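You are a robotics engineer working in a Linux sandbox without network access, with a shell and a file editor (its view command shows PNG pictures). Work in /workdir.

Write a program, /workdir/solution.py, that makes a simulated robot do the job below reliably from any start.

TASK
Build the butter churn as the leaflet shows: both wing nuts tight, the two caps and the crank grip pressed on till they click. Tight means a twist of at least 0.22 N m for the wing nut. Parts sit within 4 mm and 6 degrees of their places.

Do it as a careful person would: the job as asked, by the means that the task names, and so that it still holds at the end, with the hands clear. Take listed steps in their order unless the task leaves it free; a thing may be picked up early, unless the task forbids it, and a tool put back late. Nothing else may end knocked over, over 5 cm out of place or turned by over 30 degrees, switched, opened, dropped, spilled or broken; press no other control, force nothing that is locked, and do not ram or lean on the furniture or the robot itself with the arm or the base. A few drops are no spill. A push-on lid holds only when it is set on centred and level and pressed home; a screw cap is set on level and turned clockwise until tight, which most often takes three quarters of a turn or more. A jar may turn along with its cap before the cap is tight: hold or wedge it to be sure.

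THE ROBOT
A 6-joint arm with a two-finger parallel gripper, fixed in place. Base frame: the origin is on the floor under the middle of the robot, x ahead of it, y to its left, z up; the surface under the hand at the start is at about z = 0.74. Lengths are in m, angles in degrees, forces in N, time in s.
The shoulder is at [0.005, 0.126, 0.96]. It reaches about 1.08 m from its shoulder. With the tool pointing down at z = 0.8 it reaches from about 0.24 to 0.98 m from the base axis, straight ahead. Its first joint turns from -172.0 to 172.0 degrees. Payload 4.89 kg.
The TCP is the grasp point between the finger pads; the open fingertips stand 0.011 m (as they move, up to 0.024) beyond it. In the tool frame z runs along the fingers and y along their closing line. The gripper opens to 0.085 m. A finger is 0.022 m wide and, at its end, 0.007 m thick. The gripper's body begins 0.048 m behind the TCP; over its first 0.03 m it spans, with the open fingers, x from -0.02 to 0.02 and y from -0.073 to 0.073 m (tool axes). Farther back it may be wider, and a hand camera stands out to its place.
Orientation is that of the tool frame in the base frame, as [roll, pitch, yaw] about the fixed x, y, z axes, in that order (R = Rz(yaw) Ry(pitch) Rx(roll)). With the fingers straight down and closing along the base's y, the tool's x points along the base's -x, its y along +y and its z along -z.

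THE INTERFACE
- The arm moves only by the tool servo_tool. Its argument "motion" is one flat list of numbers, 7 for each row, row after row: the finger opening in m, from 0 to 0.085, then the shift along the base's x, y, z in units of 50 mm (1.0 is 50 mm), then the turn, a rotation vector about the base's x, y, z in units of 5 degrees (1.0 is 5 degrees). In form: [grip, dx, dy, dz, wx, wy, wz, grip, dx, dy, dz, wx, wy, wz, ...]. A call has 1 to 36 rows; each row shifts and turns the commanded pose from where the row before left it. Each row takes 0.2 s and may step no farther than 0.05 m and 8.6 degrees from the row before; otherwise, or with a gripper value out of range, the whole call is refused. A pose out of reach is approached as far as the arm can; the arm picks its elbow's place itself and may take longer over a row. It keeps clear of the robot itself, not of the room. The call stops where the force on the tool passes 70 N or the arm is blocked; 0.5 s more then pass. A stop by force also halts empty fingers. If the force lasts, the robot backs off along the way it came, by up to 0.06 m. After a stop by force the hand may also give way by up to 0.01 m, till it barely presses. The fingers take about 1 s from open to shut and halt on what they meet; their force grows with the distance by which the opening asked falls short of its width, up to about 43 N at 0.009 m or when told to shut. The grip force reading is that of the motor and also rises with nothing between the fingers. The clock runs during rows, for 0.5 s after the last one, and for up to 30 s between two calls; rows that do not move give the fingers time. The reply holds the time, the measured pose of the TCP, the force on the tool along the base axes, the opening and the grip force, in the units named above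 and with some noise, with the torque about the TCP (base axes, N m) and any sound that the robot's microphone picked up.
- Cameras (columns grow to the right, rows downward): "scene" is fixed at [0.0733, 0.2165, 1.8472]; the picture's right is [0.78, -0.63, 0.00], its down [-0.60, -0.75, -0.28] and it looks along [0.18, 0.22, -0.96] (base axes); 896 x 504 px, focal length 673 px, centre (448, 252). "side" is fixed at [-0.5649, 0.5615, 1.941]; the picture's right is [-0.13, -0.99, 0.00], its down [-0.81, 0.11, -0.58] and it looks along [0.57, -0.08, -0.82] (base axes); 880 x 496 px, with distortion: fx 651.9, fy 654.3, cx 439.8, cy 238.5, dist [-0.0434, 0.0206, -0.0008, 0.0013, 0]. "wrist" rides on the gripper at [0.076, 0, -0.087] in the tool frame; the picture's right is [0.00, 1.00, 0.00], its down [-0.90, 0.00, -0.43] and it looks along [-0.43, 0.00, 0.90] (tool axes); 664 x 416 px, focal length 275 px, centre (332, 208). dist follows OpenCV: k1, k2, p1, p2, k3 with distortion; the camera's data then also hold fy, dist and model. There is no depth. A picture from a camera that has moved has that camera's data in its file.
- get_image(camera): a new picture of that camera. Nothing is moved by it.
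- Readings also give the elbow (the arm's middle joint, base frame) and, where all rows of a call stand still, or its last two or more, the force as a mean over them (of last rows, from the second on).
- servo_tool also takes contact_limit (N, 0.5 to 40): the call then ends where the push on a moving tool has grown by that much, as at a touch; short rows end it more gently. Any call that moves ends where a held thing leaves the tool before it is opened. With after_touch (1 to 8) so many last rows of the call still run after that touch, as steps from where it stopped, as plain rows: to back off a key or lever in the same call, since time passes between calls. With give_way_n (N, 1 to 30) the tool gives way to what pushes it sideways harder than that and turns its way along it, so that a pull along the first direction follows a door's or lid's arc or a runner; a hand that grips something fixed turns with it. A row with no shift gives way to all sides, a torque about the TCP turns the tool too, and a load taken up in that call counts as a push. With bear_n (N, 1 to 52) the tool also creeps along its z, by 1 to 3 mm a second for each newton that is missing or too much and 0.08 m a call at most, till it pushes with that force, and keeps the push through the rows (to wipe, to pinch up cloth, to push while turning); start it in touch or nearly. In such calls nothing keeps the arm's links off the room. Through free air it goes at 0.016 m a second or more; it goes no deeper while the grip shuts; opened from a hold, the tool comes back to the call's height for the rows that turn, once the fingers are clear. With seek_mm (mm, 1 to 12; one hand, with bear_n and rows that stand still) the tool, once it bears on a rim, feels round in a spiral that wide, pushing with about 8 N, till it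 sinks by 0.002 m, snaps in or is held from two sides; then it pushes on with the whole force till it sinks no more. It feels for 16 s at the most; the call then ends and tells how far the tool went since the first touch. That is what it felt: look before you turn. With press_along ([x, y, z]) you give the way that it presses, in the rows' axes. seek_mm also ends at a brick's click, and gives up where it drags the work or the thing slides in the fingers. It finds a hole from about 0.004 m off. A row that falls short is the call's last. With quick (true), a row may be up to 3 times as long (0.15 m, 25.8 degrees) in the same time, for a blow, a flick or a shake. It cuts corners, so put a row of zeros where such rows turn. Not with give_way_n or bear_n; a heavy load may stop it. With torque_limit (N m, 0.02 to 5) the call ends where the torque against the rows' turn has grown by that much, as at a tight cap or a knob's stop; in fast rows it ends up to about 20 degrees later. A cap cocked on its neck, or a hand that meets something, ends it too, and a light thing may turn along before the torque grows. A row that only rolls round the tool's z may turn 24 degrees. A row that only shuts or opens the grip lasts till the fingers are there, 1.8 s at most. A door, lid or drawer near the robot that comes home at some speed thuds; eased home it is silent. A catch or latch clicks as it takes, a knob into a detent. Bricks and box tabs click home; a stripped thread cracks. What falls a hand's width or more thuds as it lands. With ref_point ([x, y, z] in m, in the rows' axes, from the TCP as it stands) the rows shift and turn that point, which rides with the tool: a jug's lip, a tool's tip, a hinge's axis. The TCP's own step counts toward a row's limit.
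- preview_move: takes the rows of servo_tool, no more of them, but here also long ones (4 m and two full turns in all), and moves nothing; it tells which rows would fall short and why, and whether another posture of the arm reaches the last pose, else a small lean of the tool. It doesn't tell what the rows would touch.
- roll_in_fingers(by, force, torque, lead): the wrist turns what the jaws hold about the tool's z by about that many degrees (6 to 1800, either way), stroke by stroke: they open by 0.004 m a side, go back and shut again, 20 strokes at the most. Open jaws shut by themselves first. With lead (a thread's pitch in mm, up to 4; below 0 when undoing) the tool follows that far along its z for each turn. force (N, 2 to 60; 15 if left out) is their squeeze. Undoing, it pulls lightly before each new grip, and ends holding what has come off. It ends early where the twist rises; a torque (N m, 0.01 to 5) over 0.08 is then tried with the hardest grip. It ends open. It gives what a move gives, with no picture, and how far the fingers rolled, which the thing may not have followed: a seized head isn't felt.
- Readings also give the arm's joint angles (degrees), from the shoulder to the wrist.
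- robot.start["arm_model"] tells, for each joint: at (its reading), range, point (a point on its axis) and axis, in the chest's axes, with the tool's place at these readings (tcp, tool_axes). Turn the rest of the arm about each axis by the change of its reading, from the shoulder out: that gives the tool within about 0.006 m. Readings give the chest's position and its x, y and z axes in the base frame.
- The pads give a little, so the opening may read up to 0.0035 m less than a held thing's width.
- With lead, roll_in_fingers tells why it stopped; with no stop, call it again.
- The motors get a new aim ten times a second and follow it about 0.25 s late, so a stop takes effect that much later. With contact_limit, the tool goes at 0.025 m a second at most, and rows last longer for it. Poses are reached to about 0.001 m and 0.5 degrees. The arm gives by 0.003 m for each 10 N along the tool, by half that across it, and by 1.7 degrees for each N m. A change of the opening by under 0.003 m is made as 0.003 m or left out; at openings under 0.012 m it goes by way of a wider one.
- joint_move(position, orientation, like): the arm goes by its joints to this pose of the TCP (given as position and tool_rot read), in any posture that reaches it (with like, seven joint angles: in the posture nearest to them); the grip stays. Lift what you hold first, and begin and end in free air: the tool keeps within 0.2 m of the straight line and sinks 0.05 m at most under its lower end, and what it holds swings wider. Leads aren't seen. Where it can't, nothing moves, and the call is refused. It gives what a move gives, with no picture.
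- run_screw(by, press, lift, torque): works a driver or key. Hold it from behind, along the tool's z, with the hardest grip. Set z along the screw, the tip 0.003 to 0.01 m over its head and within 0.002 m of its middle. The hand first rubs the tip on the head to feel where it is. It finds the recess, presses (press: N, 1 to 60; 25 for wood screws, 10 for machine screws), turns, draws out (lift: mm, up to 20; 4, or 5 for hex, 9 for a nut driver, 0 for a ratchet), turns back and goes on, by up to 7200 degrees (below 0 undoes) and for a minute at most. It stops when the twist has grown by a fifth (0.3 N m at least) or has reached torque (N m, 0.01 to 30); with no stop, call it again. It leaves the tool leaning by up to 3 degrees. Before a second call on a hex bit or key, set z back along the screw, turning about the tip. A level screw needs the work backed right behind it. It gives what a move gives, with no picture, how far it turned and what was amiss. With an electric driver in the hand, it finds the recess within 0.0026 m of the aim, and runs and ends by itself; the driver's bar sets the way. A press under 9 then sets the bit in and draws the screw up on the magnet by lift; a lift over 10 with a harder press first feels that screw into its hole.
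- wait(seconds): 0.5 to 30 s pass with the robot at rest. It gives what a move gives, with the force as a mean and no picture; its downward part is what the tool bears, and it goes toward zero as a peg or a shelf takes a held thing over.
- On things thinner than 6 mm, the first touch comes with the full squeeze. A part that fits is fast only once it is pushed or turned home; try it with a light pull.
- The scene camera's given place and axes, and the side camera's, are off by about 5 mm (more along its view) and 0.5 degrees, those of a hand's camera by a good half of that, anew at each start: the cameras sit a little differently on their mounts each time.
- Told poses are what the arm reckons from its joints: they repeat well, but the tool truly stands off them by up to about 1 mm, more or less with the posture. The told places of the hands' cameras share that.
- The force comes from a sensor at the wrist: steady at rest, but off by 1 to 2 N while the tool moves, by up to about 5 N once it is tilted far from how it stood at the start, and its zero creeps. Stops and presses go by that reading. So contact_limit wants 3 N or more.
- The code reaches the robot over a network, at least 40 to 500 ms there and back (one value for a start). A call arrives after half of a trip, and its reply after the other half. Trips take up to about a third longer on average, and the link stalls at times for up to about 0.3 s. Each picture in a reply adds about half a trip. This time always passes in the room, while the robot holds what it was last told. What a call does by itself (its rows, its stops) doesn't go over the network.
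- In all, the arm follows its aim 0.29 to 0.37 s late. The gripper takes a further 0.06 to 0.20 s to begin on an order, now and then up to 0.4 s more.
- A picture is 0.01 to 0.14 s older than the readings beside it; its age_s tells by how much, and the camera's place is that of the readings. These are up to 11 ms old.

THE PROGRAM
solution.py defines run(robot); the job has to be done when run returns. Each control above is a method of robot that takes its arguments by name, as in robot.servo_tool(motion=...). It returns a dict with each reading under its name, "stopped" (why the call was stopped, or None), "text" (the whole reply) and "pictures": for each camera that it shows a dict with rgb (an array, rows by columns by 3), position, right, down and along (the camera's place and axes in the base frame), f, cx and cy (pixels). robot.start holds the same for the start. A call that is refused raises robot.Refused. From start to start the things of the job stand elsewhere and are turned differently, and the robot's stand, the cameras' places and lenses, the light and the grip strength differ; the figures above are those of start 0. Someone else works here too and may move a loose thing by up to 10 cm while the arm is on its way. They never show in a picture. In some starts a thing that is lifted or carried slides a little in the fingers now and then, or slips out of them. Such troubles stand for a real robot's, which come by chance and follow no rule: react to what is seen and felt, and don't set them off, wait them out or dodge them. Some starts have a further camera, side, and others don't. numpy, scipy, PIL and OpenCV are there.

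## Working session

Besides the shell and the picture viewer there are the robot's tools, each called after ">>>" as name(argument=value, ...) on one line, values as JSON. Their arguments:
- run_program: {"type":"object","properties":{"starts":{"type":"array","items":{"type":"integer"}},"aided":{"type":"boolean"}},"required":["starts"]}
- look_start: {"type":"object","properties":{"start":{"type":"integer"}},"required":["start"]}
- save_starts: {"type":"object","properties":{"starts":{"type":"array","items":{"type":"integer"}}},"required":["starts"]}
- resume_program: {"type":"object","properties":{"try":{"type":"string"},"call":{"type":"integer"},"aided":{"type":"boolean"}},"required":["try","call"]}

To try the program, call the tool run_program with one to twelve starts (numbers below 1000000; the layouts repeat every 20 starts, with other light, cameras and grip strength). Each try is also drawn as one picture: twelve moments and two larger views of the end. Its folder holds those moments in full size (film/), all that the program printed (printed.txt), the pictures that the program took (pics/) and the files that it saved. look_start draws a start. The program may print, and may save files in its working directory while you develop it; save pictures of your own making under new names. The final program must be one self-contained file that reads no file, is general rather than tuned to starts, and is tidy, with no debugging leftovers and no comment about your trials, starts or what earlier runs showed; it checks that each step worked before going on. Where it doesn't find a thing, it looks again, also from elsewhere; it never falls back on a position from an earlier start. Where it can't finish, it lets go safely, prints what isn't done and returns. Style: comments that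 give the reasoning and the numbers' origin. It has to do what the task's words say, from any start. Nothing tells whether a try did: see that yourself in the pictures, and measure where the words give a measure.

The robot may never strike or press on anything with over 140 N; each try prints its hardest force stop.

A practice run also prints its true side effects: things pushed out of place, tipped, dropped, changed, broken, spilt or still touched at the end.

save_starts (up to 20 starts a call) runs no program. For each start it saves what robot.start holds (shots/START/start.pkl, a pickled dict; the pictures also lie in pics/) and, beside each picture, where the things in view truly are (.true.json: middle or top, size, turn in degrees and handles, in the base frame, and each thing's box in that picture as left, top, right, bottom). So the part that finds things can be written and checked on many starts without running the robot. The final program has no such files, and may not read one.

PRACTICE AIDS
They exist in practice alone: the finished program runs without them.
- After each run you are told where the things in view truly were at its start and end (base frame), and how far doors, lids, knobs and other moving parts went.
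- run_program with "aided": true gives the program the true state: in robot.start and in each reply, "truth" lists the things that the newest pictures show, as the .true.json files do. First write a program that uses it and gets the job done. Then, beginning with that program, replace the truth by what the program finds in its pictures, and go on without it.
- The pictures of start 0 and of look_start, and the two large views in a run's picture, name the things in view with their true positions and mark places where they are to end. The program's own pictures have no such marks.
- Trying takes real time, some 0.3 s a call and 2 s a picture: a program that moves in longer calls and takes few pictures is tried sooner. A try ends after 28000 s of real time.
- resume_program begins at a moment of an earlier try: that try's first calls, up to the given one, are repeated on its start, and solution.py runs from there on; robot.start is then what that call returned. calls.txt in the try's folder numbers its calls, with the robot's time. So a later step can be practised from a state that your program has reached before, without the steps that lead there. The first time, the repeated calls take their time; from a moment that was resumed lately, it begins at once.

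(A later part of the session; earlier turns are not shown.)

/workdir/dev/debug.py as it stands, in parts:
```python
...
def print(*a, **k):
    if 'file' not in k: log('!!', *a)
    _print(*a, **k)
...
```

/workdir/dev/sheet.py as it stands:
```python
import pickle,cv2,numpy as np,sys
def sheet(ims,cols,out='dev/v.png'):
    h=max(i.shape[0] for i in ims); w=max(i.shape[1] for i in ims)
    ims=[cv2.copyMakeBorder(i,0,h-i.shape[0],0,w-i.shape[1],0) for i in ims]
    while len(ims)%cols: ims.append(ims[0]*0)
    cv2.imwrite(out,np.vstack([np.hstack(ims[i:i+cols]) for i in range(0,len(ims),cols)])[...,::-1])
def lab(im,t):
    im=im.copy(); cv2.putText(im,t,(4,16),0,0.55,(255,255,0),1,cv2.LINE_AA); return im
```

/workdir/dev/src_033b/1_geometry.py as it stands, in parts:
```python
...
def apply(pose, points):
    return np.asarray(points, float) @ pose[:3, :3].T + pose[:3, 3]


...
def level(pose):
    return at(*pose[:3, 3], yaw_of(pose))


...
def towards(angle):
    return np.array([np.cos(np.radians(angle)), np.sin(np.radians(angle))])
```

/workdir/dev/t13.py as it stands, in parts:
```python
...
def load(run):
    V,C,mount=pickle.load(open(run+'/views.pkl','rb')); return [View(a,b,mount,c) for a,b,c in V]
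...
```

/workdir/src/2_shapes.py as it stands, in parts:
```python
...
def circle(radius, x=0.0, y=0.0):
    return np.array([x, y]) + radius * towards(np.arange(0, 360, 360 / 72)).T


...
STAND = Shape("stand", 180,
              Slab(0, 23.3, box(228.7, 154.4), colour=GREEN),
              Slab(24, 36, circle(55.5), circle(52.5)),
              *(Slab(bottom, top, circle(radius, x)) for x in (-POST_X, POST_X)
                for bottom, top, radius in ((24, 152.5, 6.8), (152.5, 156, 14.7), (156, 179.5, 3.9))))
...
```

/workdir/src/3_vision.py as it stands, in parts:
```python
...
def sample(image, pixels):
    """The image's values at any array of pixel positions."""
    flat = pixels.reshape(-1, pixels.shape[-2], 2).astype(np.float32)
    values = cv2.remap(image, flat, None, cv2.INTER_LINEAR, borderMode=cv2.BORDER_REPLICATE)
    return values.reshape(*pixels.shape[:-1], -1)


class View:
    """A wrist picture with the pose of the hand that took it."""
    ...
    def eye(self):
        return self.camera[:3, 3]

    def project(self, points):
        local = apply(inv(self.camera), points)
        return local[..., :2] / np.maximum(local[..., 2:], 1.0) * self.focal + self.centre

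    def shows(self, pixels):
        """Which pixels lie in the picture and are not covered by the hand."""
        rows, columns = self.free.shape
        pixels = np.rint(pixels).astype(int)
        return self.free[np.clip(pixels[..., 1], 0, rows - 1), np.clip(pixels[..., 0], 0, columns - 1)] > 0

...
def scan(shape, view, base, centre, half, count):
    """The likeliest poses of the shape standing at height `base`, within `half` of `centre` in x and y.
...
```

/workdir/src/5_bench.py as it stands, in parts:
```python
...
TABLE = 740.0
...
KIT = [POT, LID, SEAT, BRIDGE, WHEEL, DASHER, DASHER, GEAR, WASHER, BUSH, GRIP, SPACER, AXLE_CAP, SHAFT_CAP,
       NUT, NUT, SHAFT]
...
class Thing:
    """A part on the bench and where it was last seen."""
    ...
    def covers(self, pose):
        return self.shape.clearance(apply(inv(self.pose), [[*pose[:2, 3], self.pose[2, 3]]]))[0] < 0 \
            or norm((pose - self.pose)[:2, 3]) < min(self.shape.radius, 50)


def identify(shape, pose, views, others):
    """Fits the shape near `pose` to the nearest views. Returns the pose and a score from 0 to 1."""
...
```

```bash
cd /workdir; cat src/1_geometry.py src/2_shapes.py
```

```text
"""Builds the butter churn of the leaflet, guided by the wrist camera and the wrist's force sensor.

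Every part is modelled as a stack of flat slabs. A part is found by matching the model's outline and
colour to pictures from above, and measured by fitting the model's edges to closer pictures. It is
measured again in the fingers, brought onto its seat under a force limit, and looked at once more
after the hand has let go.

Lengths are in mm, angles in degrees, forces in N. A pose is a 4 x 4 matrix. The "hand" frame is the
tool frame turned upright: origin at the TCP, z up along the fingers, y along their closing line and
x the way the wrist camera looks (the hand's "heading").
"""
from copy import copy

import cv2
import numpy as np
from numpy.linalg import inv, norm
from scipy.spatial.transform import Rotation


class Trouble(Exception):
    """A step did not work; the message says how."""


# ---------------------------------------------------------------------------------------- geometry

def frame(place=(0, 0, 0), turn=(0, 0, 0)):
    """The pose with this origin and this rotation vector."""
    pose = np.eye(4)
    pose[:3, :3] = Rotation.from_rotvec(turn, degrees=True).as_matrix()
    pose[:3, 3] = place
    return pose


def at(x=0.0, y=0.0, z=0.0, yaw=0.0):
    return frame((x, y, z), (0, 0, yaw))


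def apply(pose, points):
    return np.asarray(points, float) @ pose[:3, :3].T + pose[:3, 3]


def turn_of(pose):
    return Rotation.from_matrix(pose[:3, :3]).as_rotvec(degrees=True)


def yaw_of(pose):
    return np.degrees(np.arctan2(pose[1, 0] - pose[0, 1], pose[0, 0] + pose[1, 1]))


def tilt_of(pose):
    return np.degrees(np.arccos(min(pose[2, 2], 1.0)))


def level(pose):
    return at(*pose[:3, 3], yaw_of(pose))


def wrap(angle, period=360.0):
    return (angle + period / 2) % period - period / 2


def bearing(point):
    return np.degrees(np.arctan2(point[1], point[0]))


def towards(angle):
    return np.array([np.cos(np.radians(angle)), np.sin(np.radians(angle))])

# ------------------------------------------------------------------------------------------ shapes

def circle(radius, x=0.0, y=0.0):
    return np.array([x, y]) + radius * towards(np.arange(0, 360, 360 / 72)).T


def box(width, length, x=0.0, y=0.0):
    return np.array([x, y]) + np.array([[1, 1], [-1, 1], [-1, -1], [1, -1]]) * [width / 2, length / 2]


def diamond(side):
    return side / np.sqrt(2) * towards(np.arange(0, 360, 90)).T


def star(count, flank, root=()):
    """Outline of `count` teeth, one on the x axis. `flank`: (radius, width) of a tooth, root to tip."""
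    tooth = [(r, -w / 2) for r, w in flank] + [(r, w / 2) for r, w in flank[::-1]] + list(root)
    tooth = np.c_[tooth, np.zeros(len(tooth))]
    return np.vstack([apply(at(yaw=360 * i / count), tooth)[:, :2] for i in range(count)])


class Slab:
    """An upright prism from `bottom` to `top`, with a counter-clockwise outline and through holes."""
    CELL = 0.25     # of the map of distances to the outline; finer than a pixel at the closest view
    MARGIN = 12.0   # of that map round the outline

    def __init__(self, bottom, top, outline, *holes, colour=None):
        self.bottom, self.top, self.colour = bottom, top, colour
        self.loops = [outline] + [hole[::-1] for hole in holes]
        self.corner = outline.min(0) - self.MARGIN
        columns, rows = ((np.ptp(outline, axis=0) + 2 * self.MARGIN) / self.CELL).astype(int)
        solid = np.zeros((rows, columns), np.uint8)
        cv2.fillPoly(solid, [np.int32((loop - self.corner) / self.CELL * 16) for loop in self.loops], 1, shift=4)
        self.distances = self.CELL * (cv2.distanceTransform(1 - solid, cv2.DIST_L2, 5)
                                      - cv2.distanceTransform(solid, cv2.DIST_L2, 5))
        self.rim, self.tangents = (np.vstack(part) for part in zip(*map(self._sample, self.loops)))

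    def moved(self, pose):
        outline, *holes = (apply(pose, np.c_[loop, np.zeros(len(loop))])[:, :2] for loop in self.loops)
        return Slab(self.bottom + pose[2, 3], self.top + pose[2, 3], outline, *(hole[::-1] for hole in holes),
                    colour=self.colour)

    @staticmethod
    def _sample(loop):
        """Evenly spread points of a loop (1.2 mm apart, fewer on long loops) and its direction there."""
        sides = np.roll(loop, -1, 0) - loop
        lengths = norm(sides, axis=1)
        ends = np.cumsum(lengths)
        count = int(np.clip(ends[-1] / 1.2, 16, 200 if len(loop) < 100 else 400))
        along = (np.arange(count) + 0.5) * ends[-1] / count
        side = np.searchsorted(ends, along)
        tangents = sides[side] / lengths[side, None]
        return loop[side] + tangents * (along - ends[side] + lengths[side])[:, None], tangents

    def distance(self, points):
        """How far points lie outside the cross-section (negative inside), at most about MARGIN."""
        cell = np.rint((points[..., :2] - self.corner) / self.CELL).astype(int)
        rows, columns = self.distances.shape
        return self.distances[np.clip(cell[..., 1], 0, rows - 1), np.clip(cell[..., 0], 0, columns - 1)]

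    def edges(self, eye):
        """Points, directions and weights of the edges that face `eye`."""
        flat = np.c_[self.tangents, np.zeros(len(self.rim))]
        outward = np.c_[flat[:, 1], -flat[:, 0]]
        facing = np.sum(outward * (eye[:2] - self.rim), 1) > 0
        # Contact shadows blur a lower rim, so it counts for less.
        found = [(np.c_[self.rim, np.full(len(flat), self.top)], flat, 1.0),
                 (np.c_[self.rim, np.full(len(flat), self.bottom)][facing], flat[facing], 0.4)]
        count = min(int((self.top - self.bottom - 1) / 1.5), 40)
        heights = np.linspace(self.bottom, self.top, count + 2)[1:-1]
        # Upright edges show where the outline turns away from the eye; on teeth they are too crowded.
        outline = self.loops[0]
        sides = np.roll(outline, -1, 0) - outline
        facing = np.sum(np.c_[sides[:, 1], -sides[:, 0]] * (eye[:2] - outline), 1) > 0
        turning = outline[facing != np.roll(facing, 1)]
        if len(turning) <= 4:
            found += [(np.c_[np.tile(xy, (count, 1)), heights], np.tile([0, 0, 1.0], (count, 1)), 1.0)
                      for xy in turning]
        return [(points, directions, np.full(len(points), weight)) for points, directions, weight in found]

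    def hides(self, points, eye, slack):
        """Which points are hidden from `eye` by this slab, grown by `slack`."""
        rise = eye[2] - points[:, 2]
        enter = np.clip((self.bottom - slack - points[:, 2]) / rise, 0, 1)
        leave = np.clip((self.top + slack - points[:, 2]) / rise, 0, 1)
        hidden = np.zeros(len(points), bool)
        near = leave > enter
        if near.any():
            rays = (eye - points[near])[:, :2]
            longest = (norm(rays, axis=1) * (leave - enter)[near]).max()
            steps = np.linspace(0, 1, int(longest / np.clip(-self.distances.min(), 0.7, 3)) + 2)
            share = enter[near, None] + (leave - enter)[near, None] * steps
            hidden[near] = self.distance(points[near, None, :2] + share[..., None] * rays[:, None]).min(1) < slack
        return hidden


class Shape:
    """A part, its origin in the middle of its underside. It looks the same after a turn by `period`."""

    def __init__(self, name, period, *slabs):
        self.name, self.period, self.slabs = name, period, slabs
        self.height = max(slab.top for slab in slabs)
        self.radius = max(norm(slab.loops[0], axis=1).max() for slab in slabs)

    def hides(self, points, eye, slack):
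        return np.any([slab.hides(points, eye, slack) for slab in self.slabs], 0)

    def edges(self, eye):
        """Points, directions and weights of the edges that can be seen from `eye`."""
        points, directions, weights = (np.concatenate(part) for part in
                                       zip(*(edge for slab in self.slabs for edge in slab.edges(eye))))
        seen = ~self.hides(points, eye, -0.4)   # shrunk, or an edge would be hidden by its own slab
        return points[seen], directions[seen], weights[seen]

    def clearance(self, points):
        """How far points stay from the part, at most about Slab.MARGIN."""
        return np.min([np.maximum(slab.distance(points), points[:, 2] - slab.top) for slab in self.slabs], 0)


# Sizes as measured with the wrist camera; colours (RGB) as it sees the top faces in neutral light.
GREEN, WOOD, BRASS, CREAM = (70, 97, 78), (178, 152, 110), (180, 150, 72), (208, 210, 187)
RED, BLACK, STEEL, YELLOW, BROWN = (163, 65, 55), (49, 50, 49), (160, 165, 162), (198, 165, 60), (104, 73, 53)
ROUND = 0.0          # the period of a part that looks the same at any turn
POST_X = 85.0        # the stand's posts, and the bridge's end holes, from the middle
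AXLE_Y = -52.5       # the crank wheel's axle on the bridge
CRANK_Y = -25.9      # the crank pin on the wheel

STAND = Shape("stand", 180,
              Slab(0, 23.3, box(228.7, 154.4), colour=GREEN),
              Slab(24, 36, circle(55.5), circle(52.5)),
              *(Slab(bottom, top, circle(radius, x)) for x in (-POST_X, POST_X)
                for bottom, top, radius in ((24, 152.5, 6.8), (152.5, 156, 14.7), (156, 179.5, 3.9))))
SEAT = Shape("rubber seat", ROUND, Slab(0, 5, circle(50.1), circle(35.7), colour=BLACK))
POT = Shape("pot", ROUND,
            Slab(19, 105, circle(58), circle(56.9)), Slab(0, 8, circle(49.7)),
            Slab(8, 17.3, circle(9), circle(3.8), colour=(175, 170, 150)))
SHAFT = Shape("shaft", 90,
              Slab(0, 18, circle(3.5)), Slab(18, 21.2, circle(8.55), colour=(185, 190, 187)),
              Slab(21.2, 164, diamond(8)), Slab(164, 170.7, circle(3.9)), Slab(170.7, 173, circle(2.3)))
DASHER = Shape("dasher", 180,
               Slab(0, 11.5, star(6, [(11.7, 5.3), (35.5, 5.3)]), circle(8), colour=WOOD),
               Slab(0, 20, circle(12), diamond(8), colour=WOOD))
SPACER = Shape("spacer", ROUND, Slab(0, 20, circle(10.85), circle(5.8), colour=(97, 77, 64)))
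LID = Shape("splash lid", ROUND,
            Slab(6, 9, circle(60), circle(8), colour=CREAM),
            Slab(0, 21.3, circle(13.4), circle(6.9)))
BRIDGE = Shape("bridge", 360,
               Slab(0, 12, np.array([[101.75, 15.85], [-101.75, 15.85], [-101.75, -15.85], [-14.9, -15.85],
                                     [-14.9, -66.4], [14.9, -66.4], [14.9, -15.85], [101.75, -15.85]]),
                    circle(8.73), circle(4.5, POST_X), circle(4.5, -POST_X), colour=GREEN),
               Slab(12, 40, circle(4.9, 0, AXLE_Y)), Slab(40, 50, circle(3.9, 0, AXLE_Y)))
WASHER = Shape("thrust washer", ROUND, Slab(0, 4, circle(13), circle(5.2), colour=CREAM))
BUSH = Shape("flanged bush", ROUND,
             Slab(0, 8, circle(7.9), circle(5.9)), Slab(8, 12, circle(11.65), circle(5.9), colour=BRASS))
NUT = Shape("wing nut", 180,
            Slab(0, 11, circle(8.2), circle(3.9), colour=STEEL),
            Slab(4, 17.6, box(9, 3.6, 11.8)), Slab(4, 17.6, box(9, 3.6, -11.8)))
GEAR = Shape("small gear", 90,
             Slab(0, 12, star(12, [(11.7, 4.3), (14.4, 3.7), (17.2, 1.6)]), circle(7), colour=BRASS),
             Slab(12, 23.6, circle(9.7), diamond(8.13), colour=BRASS))
WHEEL = Shape("crank wheel", 360,
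              Slab(0, 12, star(30, [(34.1, 4.1), (36, 4.0), (39.6, 1.9)]), circle(7), colour=RED),
              Slab(12, 23.7, circle(12.45), circle(4.95), colour=RED),
              Slab(12, 34.3, circle(3.6, 0, CRANK_Y)))
AXLE_CAP = Shape("black cap", ROUND,
                 Slab(0, 12.7, circle(10.8), colour=BLACK), Slab(12.7, 15, circle(8.9), colour=BLACK))
SHAFT_CAP = Shape("yellow cap", ROUND,
                  Slab(0, 12.7, circle(8.45), colour=YELLOW), Slab(12.7, 15, circle(6.5), colour=YELLOW))
GRIP = Shape("crank grip", ROUND,
             Slab(0, 40, circle(9.3), colour=BROWN), Slab(40, 42.3, circle(7.4), colour=BROWN))
```

```bash
cd /workdir; cat src/4_arm.py; cat dev/debug.py; cat dev/full.py
```

```text
# --------------------------------------------------------------------------------------------- arm

def shoulder_angle(point):
    """The first joint's angle with the TCP above `point`: its axis is at x = 60, the wrist 134 beside the arm."""
    offset = np.asarray(point)[:2] - [60, 0]
    return bearing(offset) - np.degrees(np.arcsin(min(134 / norm(offset), 1)))


def wrist_roll(hand):
    """The last joint's angle; it stops at about 170 either way."""
    return wrap(shoulder_angle(hand[:3, 3]) - yaw_of(hand))


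def within_reach(hand):
    """The pose, drawn in or pushed out to where the arm reaches with the fingers about down.

    Upper arm and forearm span 817 from the shoulder at z = 960 to a wrist 242 above and 100 behind the TCP.
    Close by, the wrist would meet the robot's body; those limits are preview_move's.
    """
    wrist = apply(hand, (0, 0, 242))
    nearest = np.interp(wrist[2] - 242, [800, 900, 1020, 1110], [310, 355, 420, 435])
    place = wrist[:2] * max(nearest / norm(wrist[:2]), 1)
    farthest = np.hypot(np.sqrt(812 ** 2 - (wrist[2] - 960) ** 2) + 100, 134)
    place = [60, 0] + (place - [60, 0]) * min(farthest / norm(place - [60, 0]), 1)
    return at(*place - wrist[:2]) @ hand


def path(start, goal, pace, ease=False):
    """Poses on the straight way to `goal`, at most `pace` and 8 degrees apart, rolling the way the wrist can."""
    swing = (shoulder_angle(goal[:3, 3]) - shoulder_angle(start[:3, 3])) - (wrist_roll(goal) - wrist_roll(start))
    leans = [turn_of(inv(level(pose)) @ pose) for pose in (start, goal)]
    count = max(norm((goal - start)[:3, 3]) / pace, (abs(swing) + norm(leans[1] - leans[0])) / 8)
    shares = np.linspace(0, 1, int(count * (1.6 if ease else 1)) + 2)[1:]
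    if ease:
        shares = (1 - np.cos(np.pi * shares)) / 2
    return [at(*(start + share * (goal - start))[:3, 3], yaw_of(start) + share * swing)
            @ frame(turn=leans[0] + share * (leans[1] - leans[0])) for share in shares]


class Arm:
    """Moves the hand and keeps its latest readings."""

    def __init__(self, robot):
        self.robot, self.mount, self.opening = robot, MOUNT, OPEN
        self.clicks = 0   # push fits heard to snap on, less those heard to pop off
        self.read(robot.start)
        self.aim = self.pose   # rows add to the commanded pose, which the readings miss by up to 0.6

    def read(self, reply):
        tool = frame(1000 * np.array(reply["position"]))
        tool[:3, :3] = Rotation.from_euler("xyz", reply["tool_rot"], degrees=True).as_matrix()
        self.pose = tool @ inv(TOOL)
        self.width = 1000 * reply["gripper_width"]
        self.stopped, self.text = reply["stopped"], reply["text"]
        heard = " ".join(line for line in self.text.splitlines() if line.startswith("heard"))
        self.clicks += heard.count("snap") - heard.count("pop")

    def run(self, poses, **limits):
        """Sends one row for each pose. Returns whether the robot cut the call short."""
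        for first in range(0, len(poses), 36):
            rows, aims = [], [self.aim]
            for pose in poses[first:first + 36]:
                # The robot rounds a row to 0.1; rounding here keeps the sum of the rows known.
                shift, turn = (pose - aims[-1])[:3, 3].round(1), turn_of(pose @ inv(aims[-1])).round(1)
                rows += [self.opening / 1000, *shift / 50, *turn / 5]
                aims.append(frame(aims[-1][:3, 3] + shift, turn) @ at(*-aims[-1][:3, 3]) @ aims[-1])
            try:
                self.read(self.robot.servo_tool(motion=[float(value) for value in rows], **limits))
            except self.robot.Refused as refusal:
                raise Trouble(f"the robot refused a move ({refusal})") from refusal
            self.aim = self.pose if self.stopped or "bear_n" in limits else aims[-1]
            if self.stopped:
                if "on the row's line" in self.text:   # after a touch, the command keeps its sideways miss
                    nearest = min(aims, key=lambda aim: norm((aim - self.pose)[:3, 3]))
                    self.aim = at(z=(self.pose - nearest)[2, 3]) @ nearest
                return True
        return False

    def move(self, *goals, pace=45):
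        """Goes through free air by way of `goals`, and rests at the last so that the readings are steady."""
        for _ in range(2):   # a second time if the reckoned aim proves wrong, as it may after a push
            poses = [self.aim]
            for goal in goals:
                poses += path(poses[-1], goal, pace, ease=True) + [goal]
            if self.run([within_reach(pose) for pose in poses[1:] + [goal]]):
                raise Trouble(f"a move was cut short ({self.stopped})")
            miss = norm((self.pose - goal)[:3, 3])
            if miss < 2:
                return
            self.aim, goals = self.pose, [goal]
            if "out of reach" in self.text:   # as near as it gets: good enough for a look, and a touch is felt anyway
                return
        if miss > 4:
            raise Trouble("the arm fell short of its aim")

    def feel(self, goal, limit, doubt=4.0):
        """Goes towards `goal` until the push has grown by `limit`. Returns how far short of it the hand stopped.

        A fingertip that meets something rigid strikes with about 4 N for each mm a second. So the hand
        goes at 15 mm a second, and at 6 over the last stretch, of length `doubt`, where it expects to touch.
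        """
        way = (goal - self.aim)[:3, 3]
        near = at(*-way * min(doubt / (norm(way) + 1e-9), 1)) @ goal
        self.run(path(self.aim, near, 3) + path(near, goal, 1.2), contact_limit=limit)
        return (self.pose - goal)[2, 3]

    def lift(self, height, pace=45):
        self.move(within_reach(at(z=height) @ self.aim), pace=pace)

    def roll(self, goal, pace, about=(0, 0, 0), sink=0.0, **limits):
        """Rolls about the vertical through `about` (hand frame) until the last joint is at `goal`.

        A rising joint angle is clockwise from above. The first row stands still, and so lasts until
        the fingers are at their opening.
        """
        turn, axis = wrist_roll(self.aim) - goal, at(*apply(self.aim, about))
        return self.run([axis @ at(z=-sink * share, yaw=turn * share) @ inv(axis) @ self.aim
                         for share in np.linspace(0, 1, int(abs(turn) / pace) + 2)], **limits)

    def set_opening(self, opening):
        self.opening = float(np.clip(opening, 0, OPEN))
        self.run([self.aim] * 3)

    def settle(self, goal, point, tolerance):
        """Brings `point` (hand frame) to within `tolerance` of where `goal` has it, in x and y.

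        The arm ends each move up to 0.6 off its aim and ignores smaller corrections, but the readings
        show the miss, and it differs with each approach. So the hand steps aside and comes back.
        """
        self.move(goal)
        for turn in range(0, 12 * 137, 137):
            if norm((apply(self.pose, point) - apply(goal, point))[:2]) < tolerance * (1 + turn / 1500):
                break
            # A miss that keeps its direction is an error in the reckoned aim; a quarter of each is put down to that.
            self.aim = at(*(self.pose - self.aim)[:3, 3] / 4) @ self.aim
            self.run([at(*3 * towards(turn), 1) @ goal, goal, goal, goal])

    def look(self):
        picture = self.robot.get_image(camera="wrist")["pictures"]["wrist"]
        hand = self.pose.copy()
        # The picture's axes tell the hand's turn more finely than the readings' tenths of a degree.
        axes = np.transpose([picture["right"], picture["down"], picture["along"]])
        hand[:3, :3] = Rotation.from_matrix(axes @ MOUNT[:3, :3].T).as_matrix()
        return View(picture, hand, self.mount, self.width)


# ======================================================================= development hooks only
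import pickle, os, time, traceback, sys
np.set_printoptions(precision=2, suppress=True, linewidth=170)
SHAPES = {s.name: s for s in [STAND, *KIT]}
LOG = open('log.txt', 'w'); CROPS = []; VIEWS = []
import builtins
def log(*a): builtins.print(*a, file=LOG, flush=True)
def six(T): return np.r_[T[:3, 3], turn_of(inv(level(T)) @ T)[:2], yaw_of(T)]
class Proxy:
    def __init__(s, r, n): s.r, s.n, s.start, s.Refused = r, n, r.start, r.Refused
    def __getattr__(s, name):
        def f(**k):
            s.n += 1; r = getattr(s.r, name)(**k)
            lim = {a: b for a, b in k.items() if a != 'motion'}
            if name != 'get_image':
                extra = [l.replace('the force on the tool changed by as much as was asked; the commanded pose now lies on the row\'s line, as far along as the tool got', 'TOUCH') for l in r['text'].split('\n') if l.split(':')[0] not in KNOWN]
                m = [l for l in r['text'].split('\n') if l.startswith('mean force')]
                if lim and lim!={'contact_limit':8} or extra or r['stopped'] or VERBOSE: log(f'   #{s.n}', name[:5], lim, np.array(r['position']) * 1000, 'yaw', round(wrap(r['tool_rot'][2] + 180), 1), 'F', m[0][12:] if m else r['ft_force'], 'T', r['ft_torque'], 'w', round(r['gripper_width'] * 1000, 1), r['gripper_force'], extra or '')
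            return r
        return f
KNOWN = {'stops so far', 'mean force', 'clock', 'position', 'tool_rot', 'ft_force', 'ft_torque', 'gripper_width', 'gripper_force', 'joint angles', 'elbow', "joints allow a turn about the tool's z of", 'chest position', 'chest axes'}
VERBOSE = False
def logged(inner):
    def f(shape, pose, views, spread, others=(), **k):
        out, share = inner(shape, pose, views, spread, others, **k)
        fr = sys._getframe(1); who = fr.f_code.co_name
        if who == '<genexpr>': who = 'proud'
        if who == 'measure': who = fr.f_back.f_code.co_name
        if who not in ('identify', 'best_fit', '<listcomp>', '<lambda>', 'true_turn'):
            pose = pose[0] if isinstance(pose, list) else pose
            v = views[-1]; ref = inv(v.hand) if who == 'check_hold' else np.eye(4); d = six(ref @ out) - six(ref @ pose); d[5] = wrap(d[5])
            log(f'  {len(CROPS)} {who} {shape.name} v{[getattr(x, "n", -1) for x in views]} {share:.2f}', six(ref @ out), 'd', d)
            CROPS.append((v.n, shape.name, out, [(o.shape.name, o.pose.copy()) for o in others], share, pose))
        return out, share
    return f
fit = logged(fit); best_fit = logged(best_fit)
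_feel = Arm.feel
def feel(self, goal, *a):
    short = _feel(self, goal, *a); log(f'   short {sys._getframe(1).f_code.co_name} {short:.1f}', (self.pose - goal)[:2, 3]); return short
Arm.feel = feel
_print = builtins.print
def print(*a, **k):
    if 'file' not in k: log('!!', *a)
    _print(*a, **k)
_look = Arm.look
def look(self):
    r = self.robot; got = []
    class Tap:
        def get_image(s, **k): got.append(r.get_image(**k)); return got[0]
    self.robot = Tap()
    try: v = _look(self)
    finally: self.robot = r
    v.n = len(VIEWS); VIEWS.append((got[0]['pictures']['wrist'], v.hand, v.opening)); return v
Arm.look = look
def save(job, tag):
    a = job.arm
    pickle.dump(dict(n=a.robot.n, things=[(t.shape.name, t.pose, t.built) for t in job.things], held=job.things.index(job.held) if job.held else None,
                     rest={k: v for k, v in job.__dict__.items() if k not in ('arm', 'things', 'held', 'placed')}, arm={k: v for k, v in a.__dict__.items() if k != 'robot'}), open(f'state_{tag}.pkl', 'wb'))
    log(f'== {tag} call {a.robot.n} real {time.time() - T0:.0f} sim', a.text.split('\n')[0], 'clicks', a.clicks)
def load(robot, path):
    S = pickle.load(open(path, 'rb')); job = Job(Proxy(robot, S['n'])); job.arm.__dict__.update(S['arm']); job.__dict__.update(S['rest']); job.tried_headings = []
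    for n, p, b in S['things']: job.things.append(Thing(SHAPES[n], p)); job.things[-1].built = b
    job.held = None if S['held'] is None else job.things[S['held']]
    return job
T0 = time.time()
def finish(job):
    pickle.dump((VIEWS, CROPS, job.arm.mount), open('views.pkl', 'wb'))

_carry = Job.carry_out
def carry(self, step):
    save(self, str(STEPS.index(step))); log('#####', step.shape.name); _carry(self, step)
Job.carry_out = carry
JOBS = []
_init = Job.__init__
def init(self, robot): _init(self, robot); JOBS.append(self)
Job.__init__ = init
_run = run
def guarded(f):
    try: f()
    except Exception: traceback.print_exc(file=LOG); builtins.print(traceback.format_exc()[-300:])
    save(JOBS[-1], 'end'); finish(JOBS[-1])
def run(robot): guarded(lambda: _run(Proxy(robot, 0)))
def resume(robot, folder, first, last=17):
    job = load(robot, f'/workdir/runs/{folder}/state_{first}.pkl')
    def f():
        for step in STEPS[first:last]: job.carry_out(step)
        if last == 17: job.set_crank()
        job.withdraw()
    guarded(f)
```

```bash
cd /workdir; for r in runs/037_*; do echo $r; cat $r/printed.txt | cut -c1-700; ls $r; done; cat dev/lib.py; cat dev/show.py
```

```text
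runs/037_start313
18 pot 0.58>0.57, sh lid 0.80>0.92, r seat 0.74>0.79, bridge 0.70>0.68,  wheel 0.72>0.73, dasher 0.76>0.84, dasher 0.72>0.84, l gear 0.75>0.68, washer 0.81>0.92, d bush 0.72>0.86, k grip 0.73>0.74, spacer 0.71>0.71, ck cap 0.65>0.61, ow cap 0.56>0.46, ng nut 0.63>0.73, ng nut 0.62>0.75, shaft 0.63>0.59
FALSE spacer [-25.49 234.46  -0.78]
spacer 0.46>0.38, spacer 0.44>0.43
calls.txt
film
film.png
log.txt
pics
printed.txt
solution.py
state_end.pkl
views.pkl
runs/037_start317
18 pot 0.55>0.55, sh lid 0.89>0.92, r seat 0.74>0.80, bridge 0.74>0.69,  wheel 0.75>0.73, dasher 0.80>0.86, dasher 0.70>0.86, l gear 0.74>0.69, washer 0.84>0.91, d bush 0.79>0.85, k grip 0.77>0.69, spacer 0.76>0.73, ck cap 0.67>0.59, ow cap 0.59>0.50, ng nut 0.66>0.77, ng nut 0.64>0.76, shaft 0.61>0.64
FALSE spacer [-10.92 171.89   2.75]
FALSE yellow cap [343.24 -95.62   5.76]
ng nut 0.44>0.41, ng nut 0.43>0.40, ng nut 0.43>0.40, spacer 0.43>0.48
calls.txt
film
film.png
log.txt
pics
printed.txt
solution.py
state_end.pkl
views.pkl
runs/037_start319
18 pot 0.62>0.66, sh lid 0.88>0.90, r seat 0.77>0.82, bridge 0.83>0.79,  wheel 0.77>0.79, dasher 0.81>0.87, dasher 0.76>0.86, l gear 0.77>0.74, washer 0.86>0.91, d bush 0.79>0.89, k grip 0.77>0.73, spacer 0.80>0.74, ck cap 0.69>0.63, ow cap 0.63>0.49, ng nut 0.71>0.75, ng nut 0.61>0.76, shaft 0.62>0.63
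FALSE wing nut [-22.29 242.94   6.22]
FALSE black cap [-494.88  125.78    6.81]
ng nut 0.51>0.20, ng nut 0.44>0.44, spacer 0.44>0.41, spacer 0.44>0.39, ow cap 0.45>0.00
calls.txt
film
film.png
log.txt
pics
printed.txt
solution.py
state_end.pkl
views.pkl
import sys,glob,pickle,time,json; sys.path.insert(0,'/workdir/dev')
for _f in sorted(glob.glob('/workdir/src/[0-9]_*.py')): exec(compile(open(_f).read(),_f,'exec'))
from sheet import sheet,lab
from tab import truth
np.set_printoptions(precision=2,suppress=True,linewidth=170)
def handpose(c,r):
    T=np.eye(4); T[:3,:3]=Rotation.from_matrix(np.array([c['right'],c['down'],c['along']]).T@MOUNT[:3,:3].T).as_matrix(); T[:3,3]=np.array(r['position'])*1000; return T
def survey(s):
    pics=pickle.load(open(f'/workdir/runs/010_start{s}/pics.pkl','rb'))[0]
    vs=[View(c,handpose(c,r),MOUNT,85) for c,r,_ in pics]
    m=calibrate(vs)
    return [View(c,handpose(c,r),m,85) for c,r,_ in pics]
def crop(v,items,size=300,pad=8,gamma=.7,text=''):
    """items: list of (shape,pose,others)"""
    uv=[v.project(visible_edges(sh,p,v,o)[0]) for sh,p,o in items]
    a=np.vstack(uv) if sum(map(len,uv)) else np.array([[0,0],[663,415.]])
    lo=np.clip(a.min(0)-pad,0,[640,400]).astype(int); hi=np.clip(a.max(0)+pad,lo+10,[664,416]).astype(int); s=size/max(hi-lo)
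    im=cv2.resize((255*(np.clip(v.image[lo[1]:hi[1],lo[0]:hi[0]],0,255)/255)**gamma).astype(np.uint8),None,fx=s,fy=s,interpolation=cv2.INTER_CUBIC)
    for k,u in enumerate(uv):
        for q in (u-lo+.5)*s-.5: cv2.circle(im,(int(q[0]*16),int(q[1]*16)),10,[(0,255,255),(255,0,255),(255,255,0)][k%3],-1,cv2.LINE_AA,4)
    return lab(im,text)
KIND={'churn stand':STAND,'rubber seat':SEAT,'churn pot':POT,'square shaft':SHAFT,'wooden dasher':DASHER,'wooden spacer':SPACER,'splash lid':LID,'churn bridge':BRIDGE,'flanged bush':BUSH,'small gear':GEAR,'thrust washer':WASHER,'crank wheel':WHEEL,'wing nut':NUT,'shaft cap':SHAFT_CAP}
def true_poses(s):
    out=[]
    for t in truth(s%20):
        sh=KIND[t['name']]; T=at(t['centre'][0]*1000,t['centre'][1]*1000,t['foot_top_z'][0]*1000,t['yaw'])
        if sh is BRIDGE: T=T@at(0,25.3)
        if sh is WHEEL: out+=[(AXLE_CAP,T@at(-30.6,119.3),0),(GRIP,T@at(27.4,119.4),0)]
        out.append((sh,T,t['tilt']))
    return out
"""show.py RUN a-b|a,b,c [size] : crops of logged fits;  show.py RUN v1,v2 : whole views"""
from lib import *
SH={s.name:s for s in [STAND,*KIT]}
run=glob.glob(f'/workdir/runs/{sys.argv[1]}*')[0]; V,C,mount=pickle.load(open(run+'/views.pkl','rb'))
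view=lambda n:View(V[n][0],V[n][1],mount,V[n][2])
if __name__=='__main__':
    ims=[]; size=int(sys.argv[3]) if len(sys.argv)>3 else 260
    for a in sys.argv[2].split(','):
        if a[0]=='v': ims.append(lab(V[int(a[1:])][0]['rgb'],a)); continue
        for i in range(int(a.split('-')[0]),min(int(a.split('-')[-1])+1,len(C))):
            n,name,pose,oth,share,_=C[i]; ims.append(crop(view(n),[(SH[name],pose,[Thing(SH[k],p) for k,p in oth])],size,text=f'{i} {share:.2f}'))
    sheet(ims,max(1,min(len(ims),1330//max(i.shape[1] for i in ims))),'/workdir/dev/v.png')
```

```bash
cd /workdir/dev; cat > t14.py <<'E'
from lib import *
ims=[]
for run,pts in (('037_start317',[(343.24,-95.62,5.76),(-10.9,171.9,2.7)]),('037_start319',[(-494.88,125.78,6.81),(-22.3,242.9,6.2)])):
    run='/workdir/runs/'+run; V,C,mount=pickle.load(open(run+'/views.pkl','rb')); S=pickle.load(open(run+'/state_end.pkl','rb'))
    stand=S['things'][0][1]
    for p in pts:
        P=apply(stand,p); vs=[View(a,b,mount,c) for a,b,c in V]
        vs=[(i,v) for i,v in enumerate(vs) if v.shows(v.project(P))]
        vs.sort(key=lambda iv:norm(iv[1].eye[:2]-P[:2]))
        i,v=vs[0]; im=V[i][0]['rgb'].copy(); cv2.circle(im,tuple(np.int32(v.project(P))),18,(255,0,255),1); ims.append(lab(im,f'{run[-3:]} v{i}'))
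    print([(n,apply(inv(stand),p[:3,3]).round()) for n,p,b in S['things'] if 'cap' in n])
sheet(ims,2,'/workdir/dev/v.png')
E
python3 t14.py
```

```text
[('black cap', array([386., -36.,   5.])), ('yellow cap', array([343., -96.,   6.])), ('yellow cap', array([343., -96.,   6.]))]
[('black cap', array([381., 110.,   5.])), ('yellow cap', array([346.,  46.,   5.])), ('black cap', array([-495.,  126.,    7.]))]
```

View /workdir/dev/v.png

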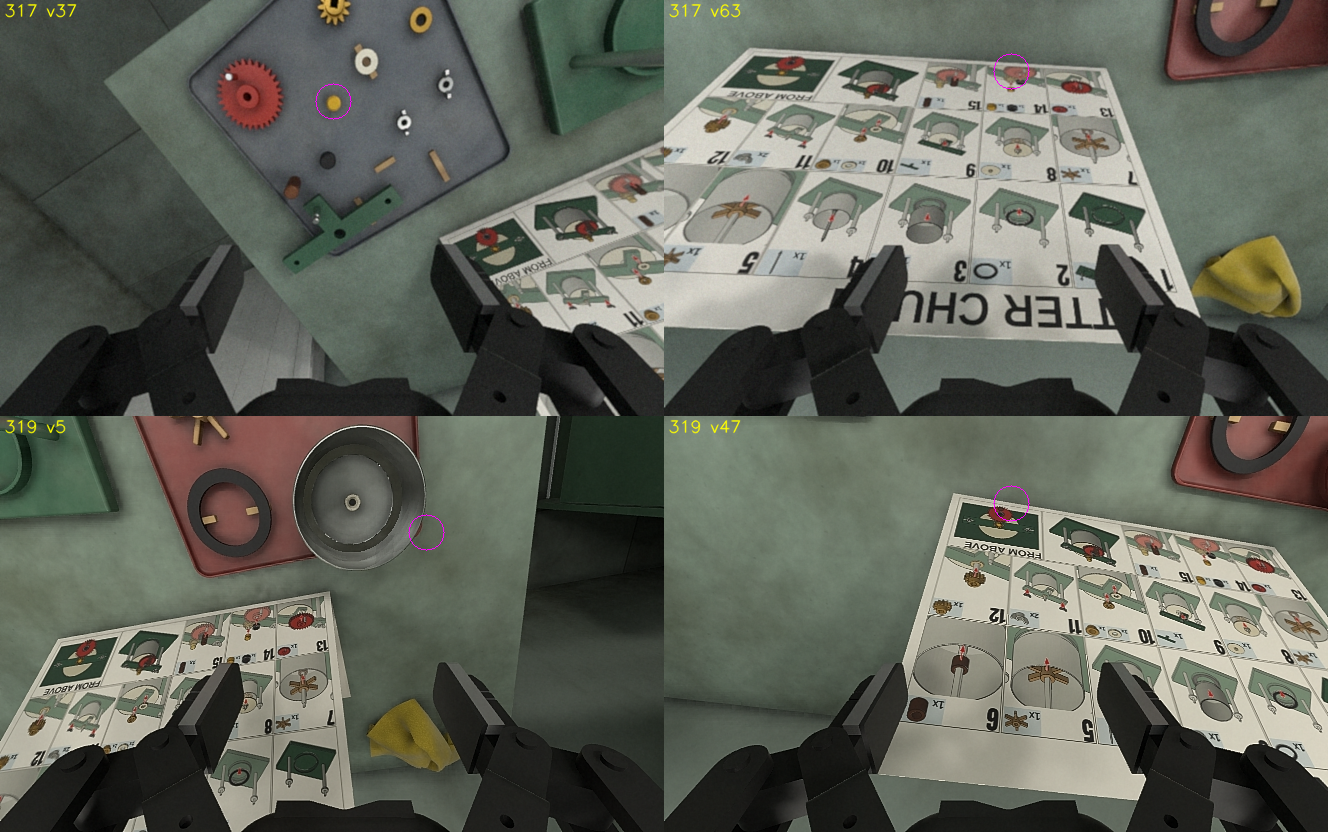

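```bash
cd /workdir/dev; cat ed.py; time python3 t13.py 2>&1 | tail -60
```

```text
def sub(f,a,b,n=1):
    p='/workdir/src/'+f if '/' not in f else f
    import glob; p=glob.glob(p+'*')[0]; s=open(p).read(); assert s.count(a)>=1,(f,a); assert n==0 or s.count(a)==n,(f,a,s.count(a)); open(p,'w').write(s.replace(a,b))
def between(f,a,b,new):
    import glob; p=glob.glob('/workdir/src/'+f+'*')[0]; s=open(p).read(); i=s.index(a); j=s.index(b,i+1) if b else len(s); open(p,'w').write(s[:i]+new+s[j:])
stand          mean [0.12 0.1  0.14] max [0.17 0.15 0.19]
pot            mean [0.21 0.17 0.25] max [0.24 0.21 0.29]
splash lid     mean [0.21 0.16 0.26] max [0.25 0.21 0.32]
rubber seat    mean [0.25 0.18 0.31] max [0.31 0.21 0.4 ]
bridge         mean [0.09 0.06 0.13] max [0.13 0.11 0.22]
crank wheel    mean [0.1  0.06 0.13] max [0.14 0.11 0.2 ]
dasher         mean [0.16 0.12 0.21] max [0.22 0.18 0.3 ]
small gear     mean [0.1  0.07 0.12] max [0.16 0.11 0.25]
thrust washer  mean [0.1  0.08 0.12] max [0.11 0.1  0.15]
flanged bush   mean [0.13 0.09 0.18] max [0.2  0.17 0.25]
crank grip     mean [0.17 0.11 0.23] max [0.26 0.22 0.3 ]
spacer         mean [0.18 0.12 0.24] max [0.25 0.19 0.38]
black cap      mean [0.06 0.03 0.09] max [0.09 0.07 0.19]
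yellow cap     mean [0.07 0.03 0.1 ] max [0.09 0.05 0.12]
wing nut       mean [0.1  0.06 0.13] max [0.18 0.12 0.24]
shaft          mean [0.23 0.2  0.26] max [0.27 0.25 0.32]
pot 0
splash lid 0
rubber seat 0
bridge 0
crank wheel 0
dasher 0
small gear 0
thrust washer 0
flanged bush 0
crank grip 0
spacer 5
    0.43 [-189. -107.    3.] [0.23 0.18 0.26]
    0.43 [-189. -107.    3.] [0.23 0.18 0.26]
    0.43 [-189. -107.    3.] [0.23 0.18 0.26]
    0.43 [-189. -107.    3.] [0.23 0.18 0.26]
black cap 3
    0.40 [355.  80.  -2.] [0.15 0.13 0.21]
    0.38 [355.  79.  -2.] [0.15 0.13 0.21]
    0.38 [355.  79.  -2.] [0.15 0.13 0.21]
yellow cap 2
    0.50 [346.  46.   1.] [0.11 0.08 0.16]
    0.37 [346.  45.   5.] [0.11 0.08 0.15]
wing nut 4
    0.39 [-36. 242.   6.] [0.36 0.34 0.38]
    0.37 [-317.  219.    8.] [0.48 0.39 0.58]
    0.37 [  3. 248.   4.] [0.41 0.33 0.59]
    0.36 [355.  72.  -1.] [0.11 0.09 0.14]
shaft 0
real	3m22.291s
user	3m19.264s
sys	0m10.716s
```

```bash
cd /workdir/dev; cat > t15.py <<'E'
from lib import *
from multiprocessing import Pool
SH={s.name:s for s in [STAND,*KIT]}
def busy(view,pixels):
    around = sample(view.image, pixels[:, None] + 2.5 * towards(np.arange(0, 360, 60)).T)
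    contrast = norm(np.ptp(around, axis=1), axis=1) / (norm(around.mean(1), axis=1) + 20)
    return np.clip((contrast - 0.15) / 0.2, 0, 1)
def meas(shape,pose,v):
    px=v.project(apply(level(pose),[(*xy,0) for g in range(8,50,6) for xy in circle(shape.radius+g)])); ok=v.shows(px)
    return busy(v,px)[ok].mean()
def one(a):
    cv2.setNumThreads(1)
    run,name=a; shape=SH[name]
    V,C,mount=pickle.load(open(run+'/views.pkl','rb')); vs=[View(a,b,mount,c) for a,b,c in V]
    S=pickle.load(open(run+'/state_end.pkl','rb')); known=[Thing(SH[n],p) for n,p,b in S['things'][:18]]; stand=known[0].pose
    vs=vs[44:66]; out=[]
    for i,v in enumerate(vs):
        for pose in scan(shape,v,TABLE+4,v.hand[:2,3],230,4):
            if any(t.covers(pose) for t in known): continue
            p,sc=identify(shape,pose,vs[:i+2],known)
            if sc>.39 and 736<p[2,3]<775 and not any(t.covers(p) for t in known): out.append(f'{run[-3:]} {name} {sc:.2f} {apply(inv(stand),p[:3,3]).round()} busy {meas(shape,p,v):.2f}')
    return out
if __name__=='__main__':
    for o in Pool(2).map(one,[(r,n) for r in sorted(glob.glob('/workdir/runs/037_*')) for n in ('wing nut','spacer','black cap','yellow cap','crank grip','flanged bush','thrust washer','small gear')]):
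        for l in o: print(l)
E
time python3 t15.py
```

```text
313 wing nut 0.41 [212. 215.   6.] busy 0.35
313 spacer 0.43 [-26. 232.   3.] busy 0.36
313 spacer 0.43 [-41. 233.   4.] busy 0.38
313 spacer 0.44 [-26. 234.  -0.] busy 0.37
313 spacer 0.42 [-42. 234.   2.] busy 0.36
313 spacer 0.41 [-42. 234.   2.] busy 0.37
313 spacer 0.43 [ 50. 240.   7.] busy 0.44
313 spacer 0.42 [-25. 235.  -1.] busy 0.36
313 spacer 0.41 [-26. 236.  -3.] busy 0.32
313 spacer 0.41 [-26. 235.  -3.] busy 0.33
313 spacer 0.41 [ 51. 242.   6.] busy 0.37
317 wing nut 0.39 [-69. 177.  11.] busy 0.39
317 wing nut 0.40 [ 14. 382.   2.] busy 0.22
317 wing nut 0.42 [-69. 175.  15.] busy 0.38
317 wing nut 0.43 [-99. 170.   8.] busy 0.25
317 wing nut 0.45 [-99. 171.   4.] busy 0.26
317 spacer 0.45 [-11. 172.   3.] busy 0.35
317 spacer 0.45 [-11. 172.   2.] busy 0.35
317 spacer 0.45 [-11. 173.   2.] busy 0.34
317 spacer 0.41 [-15. 172.   5.] busy 0.36
317 spacer 0.40 [ 64. 183.   4.] busy 0.51
317 spacer 0.46 [-11. 173.   3.] busy 0.37
317 spacer 0.40 [-27. 173.   0.] busy 0.36
317 spacer 0.41 [ 64. 183.   4.] busy 0.42
317 spacer 0.41 [-11. 173.   3.] busy 0.32
317 thrust washer 0.40 [102. 169.  15.] busy 0.37
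317 thrust washer 0.40 [-109.  171.   14.] busy 0.31
319 wing nut 0.43 [-25. 243.   8.] busy 0.38
319 wing nut 0.40 [  1. 250.  -1.] busy 0.37
319 wing nut 0.40 [-26. 245.  -2.] busy 0.37
319 wing nut 0.39 [  6. 247.   9.] busy 0.36
319 wing nut 0.39 [-21. 245.  -1.] busy 0.37
319 wing nut 0.42 [-313.  215.   12.] busy 0.40
319 wing nut 0.42 [-316.  217.   11.] busy 0.40
319 wing nut 0.41 [-362.  220.    3.] busy 0.58
319 spacer 0.50 [-188.  242.    3.] busy 0.56
319 spacer 0.41 [-275.  219.    2.] busy 0.42
319 spacer 0.43 [-258.  221.    0.] busy 0.39
319 spacer 0.46 [-257.  220.    4.] busy 0.40
319 spacer 0.46 [-268.  217.   13.] busy 0.40
319 spacer 0.46 [-257.  221.    4.] busy 0.38
319 spacer 0.46 [-257.  220.    4.] busy 0.39
real	1m20.965s
user	2m29.657s
sys	0m4.422s
```

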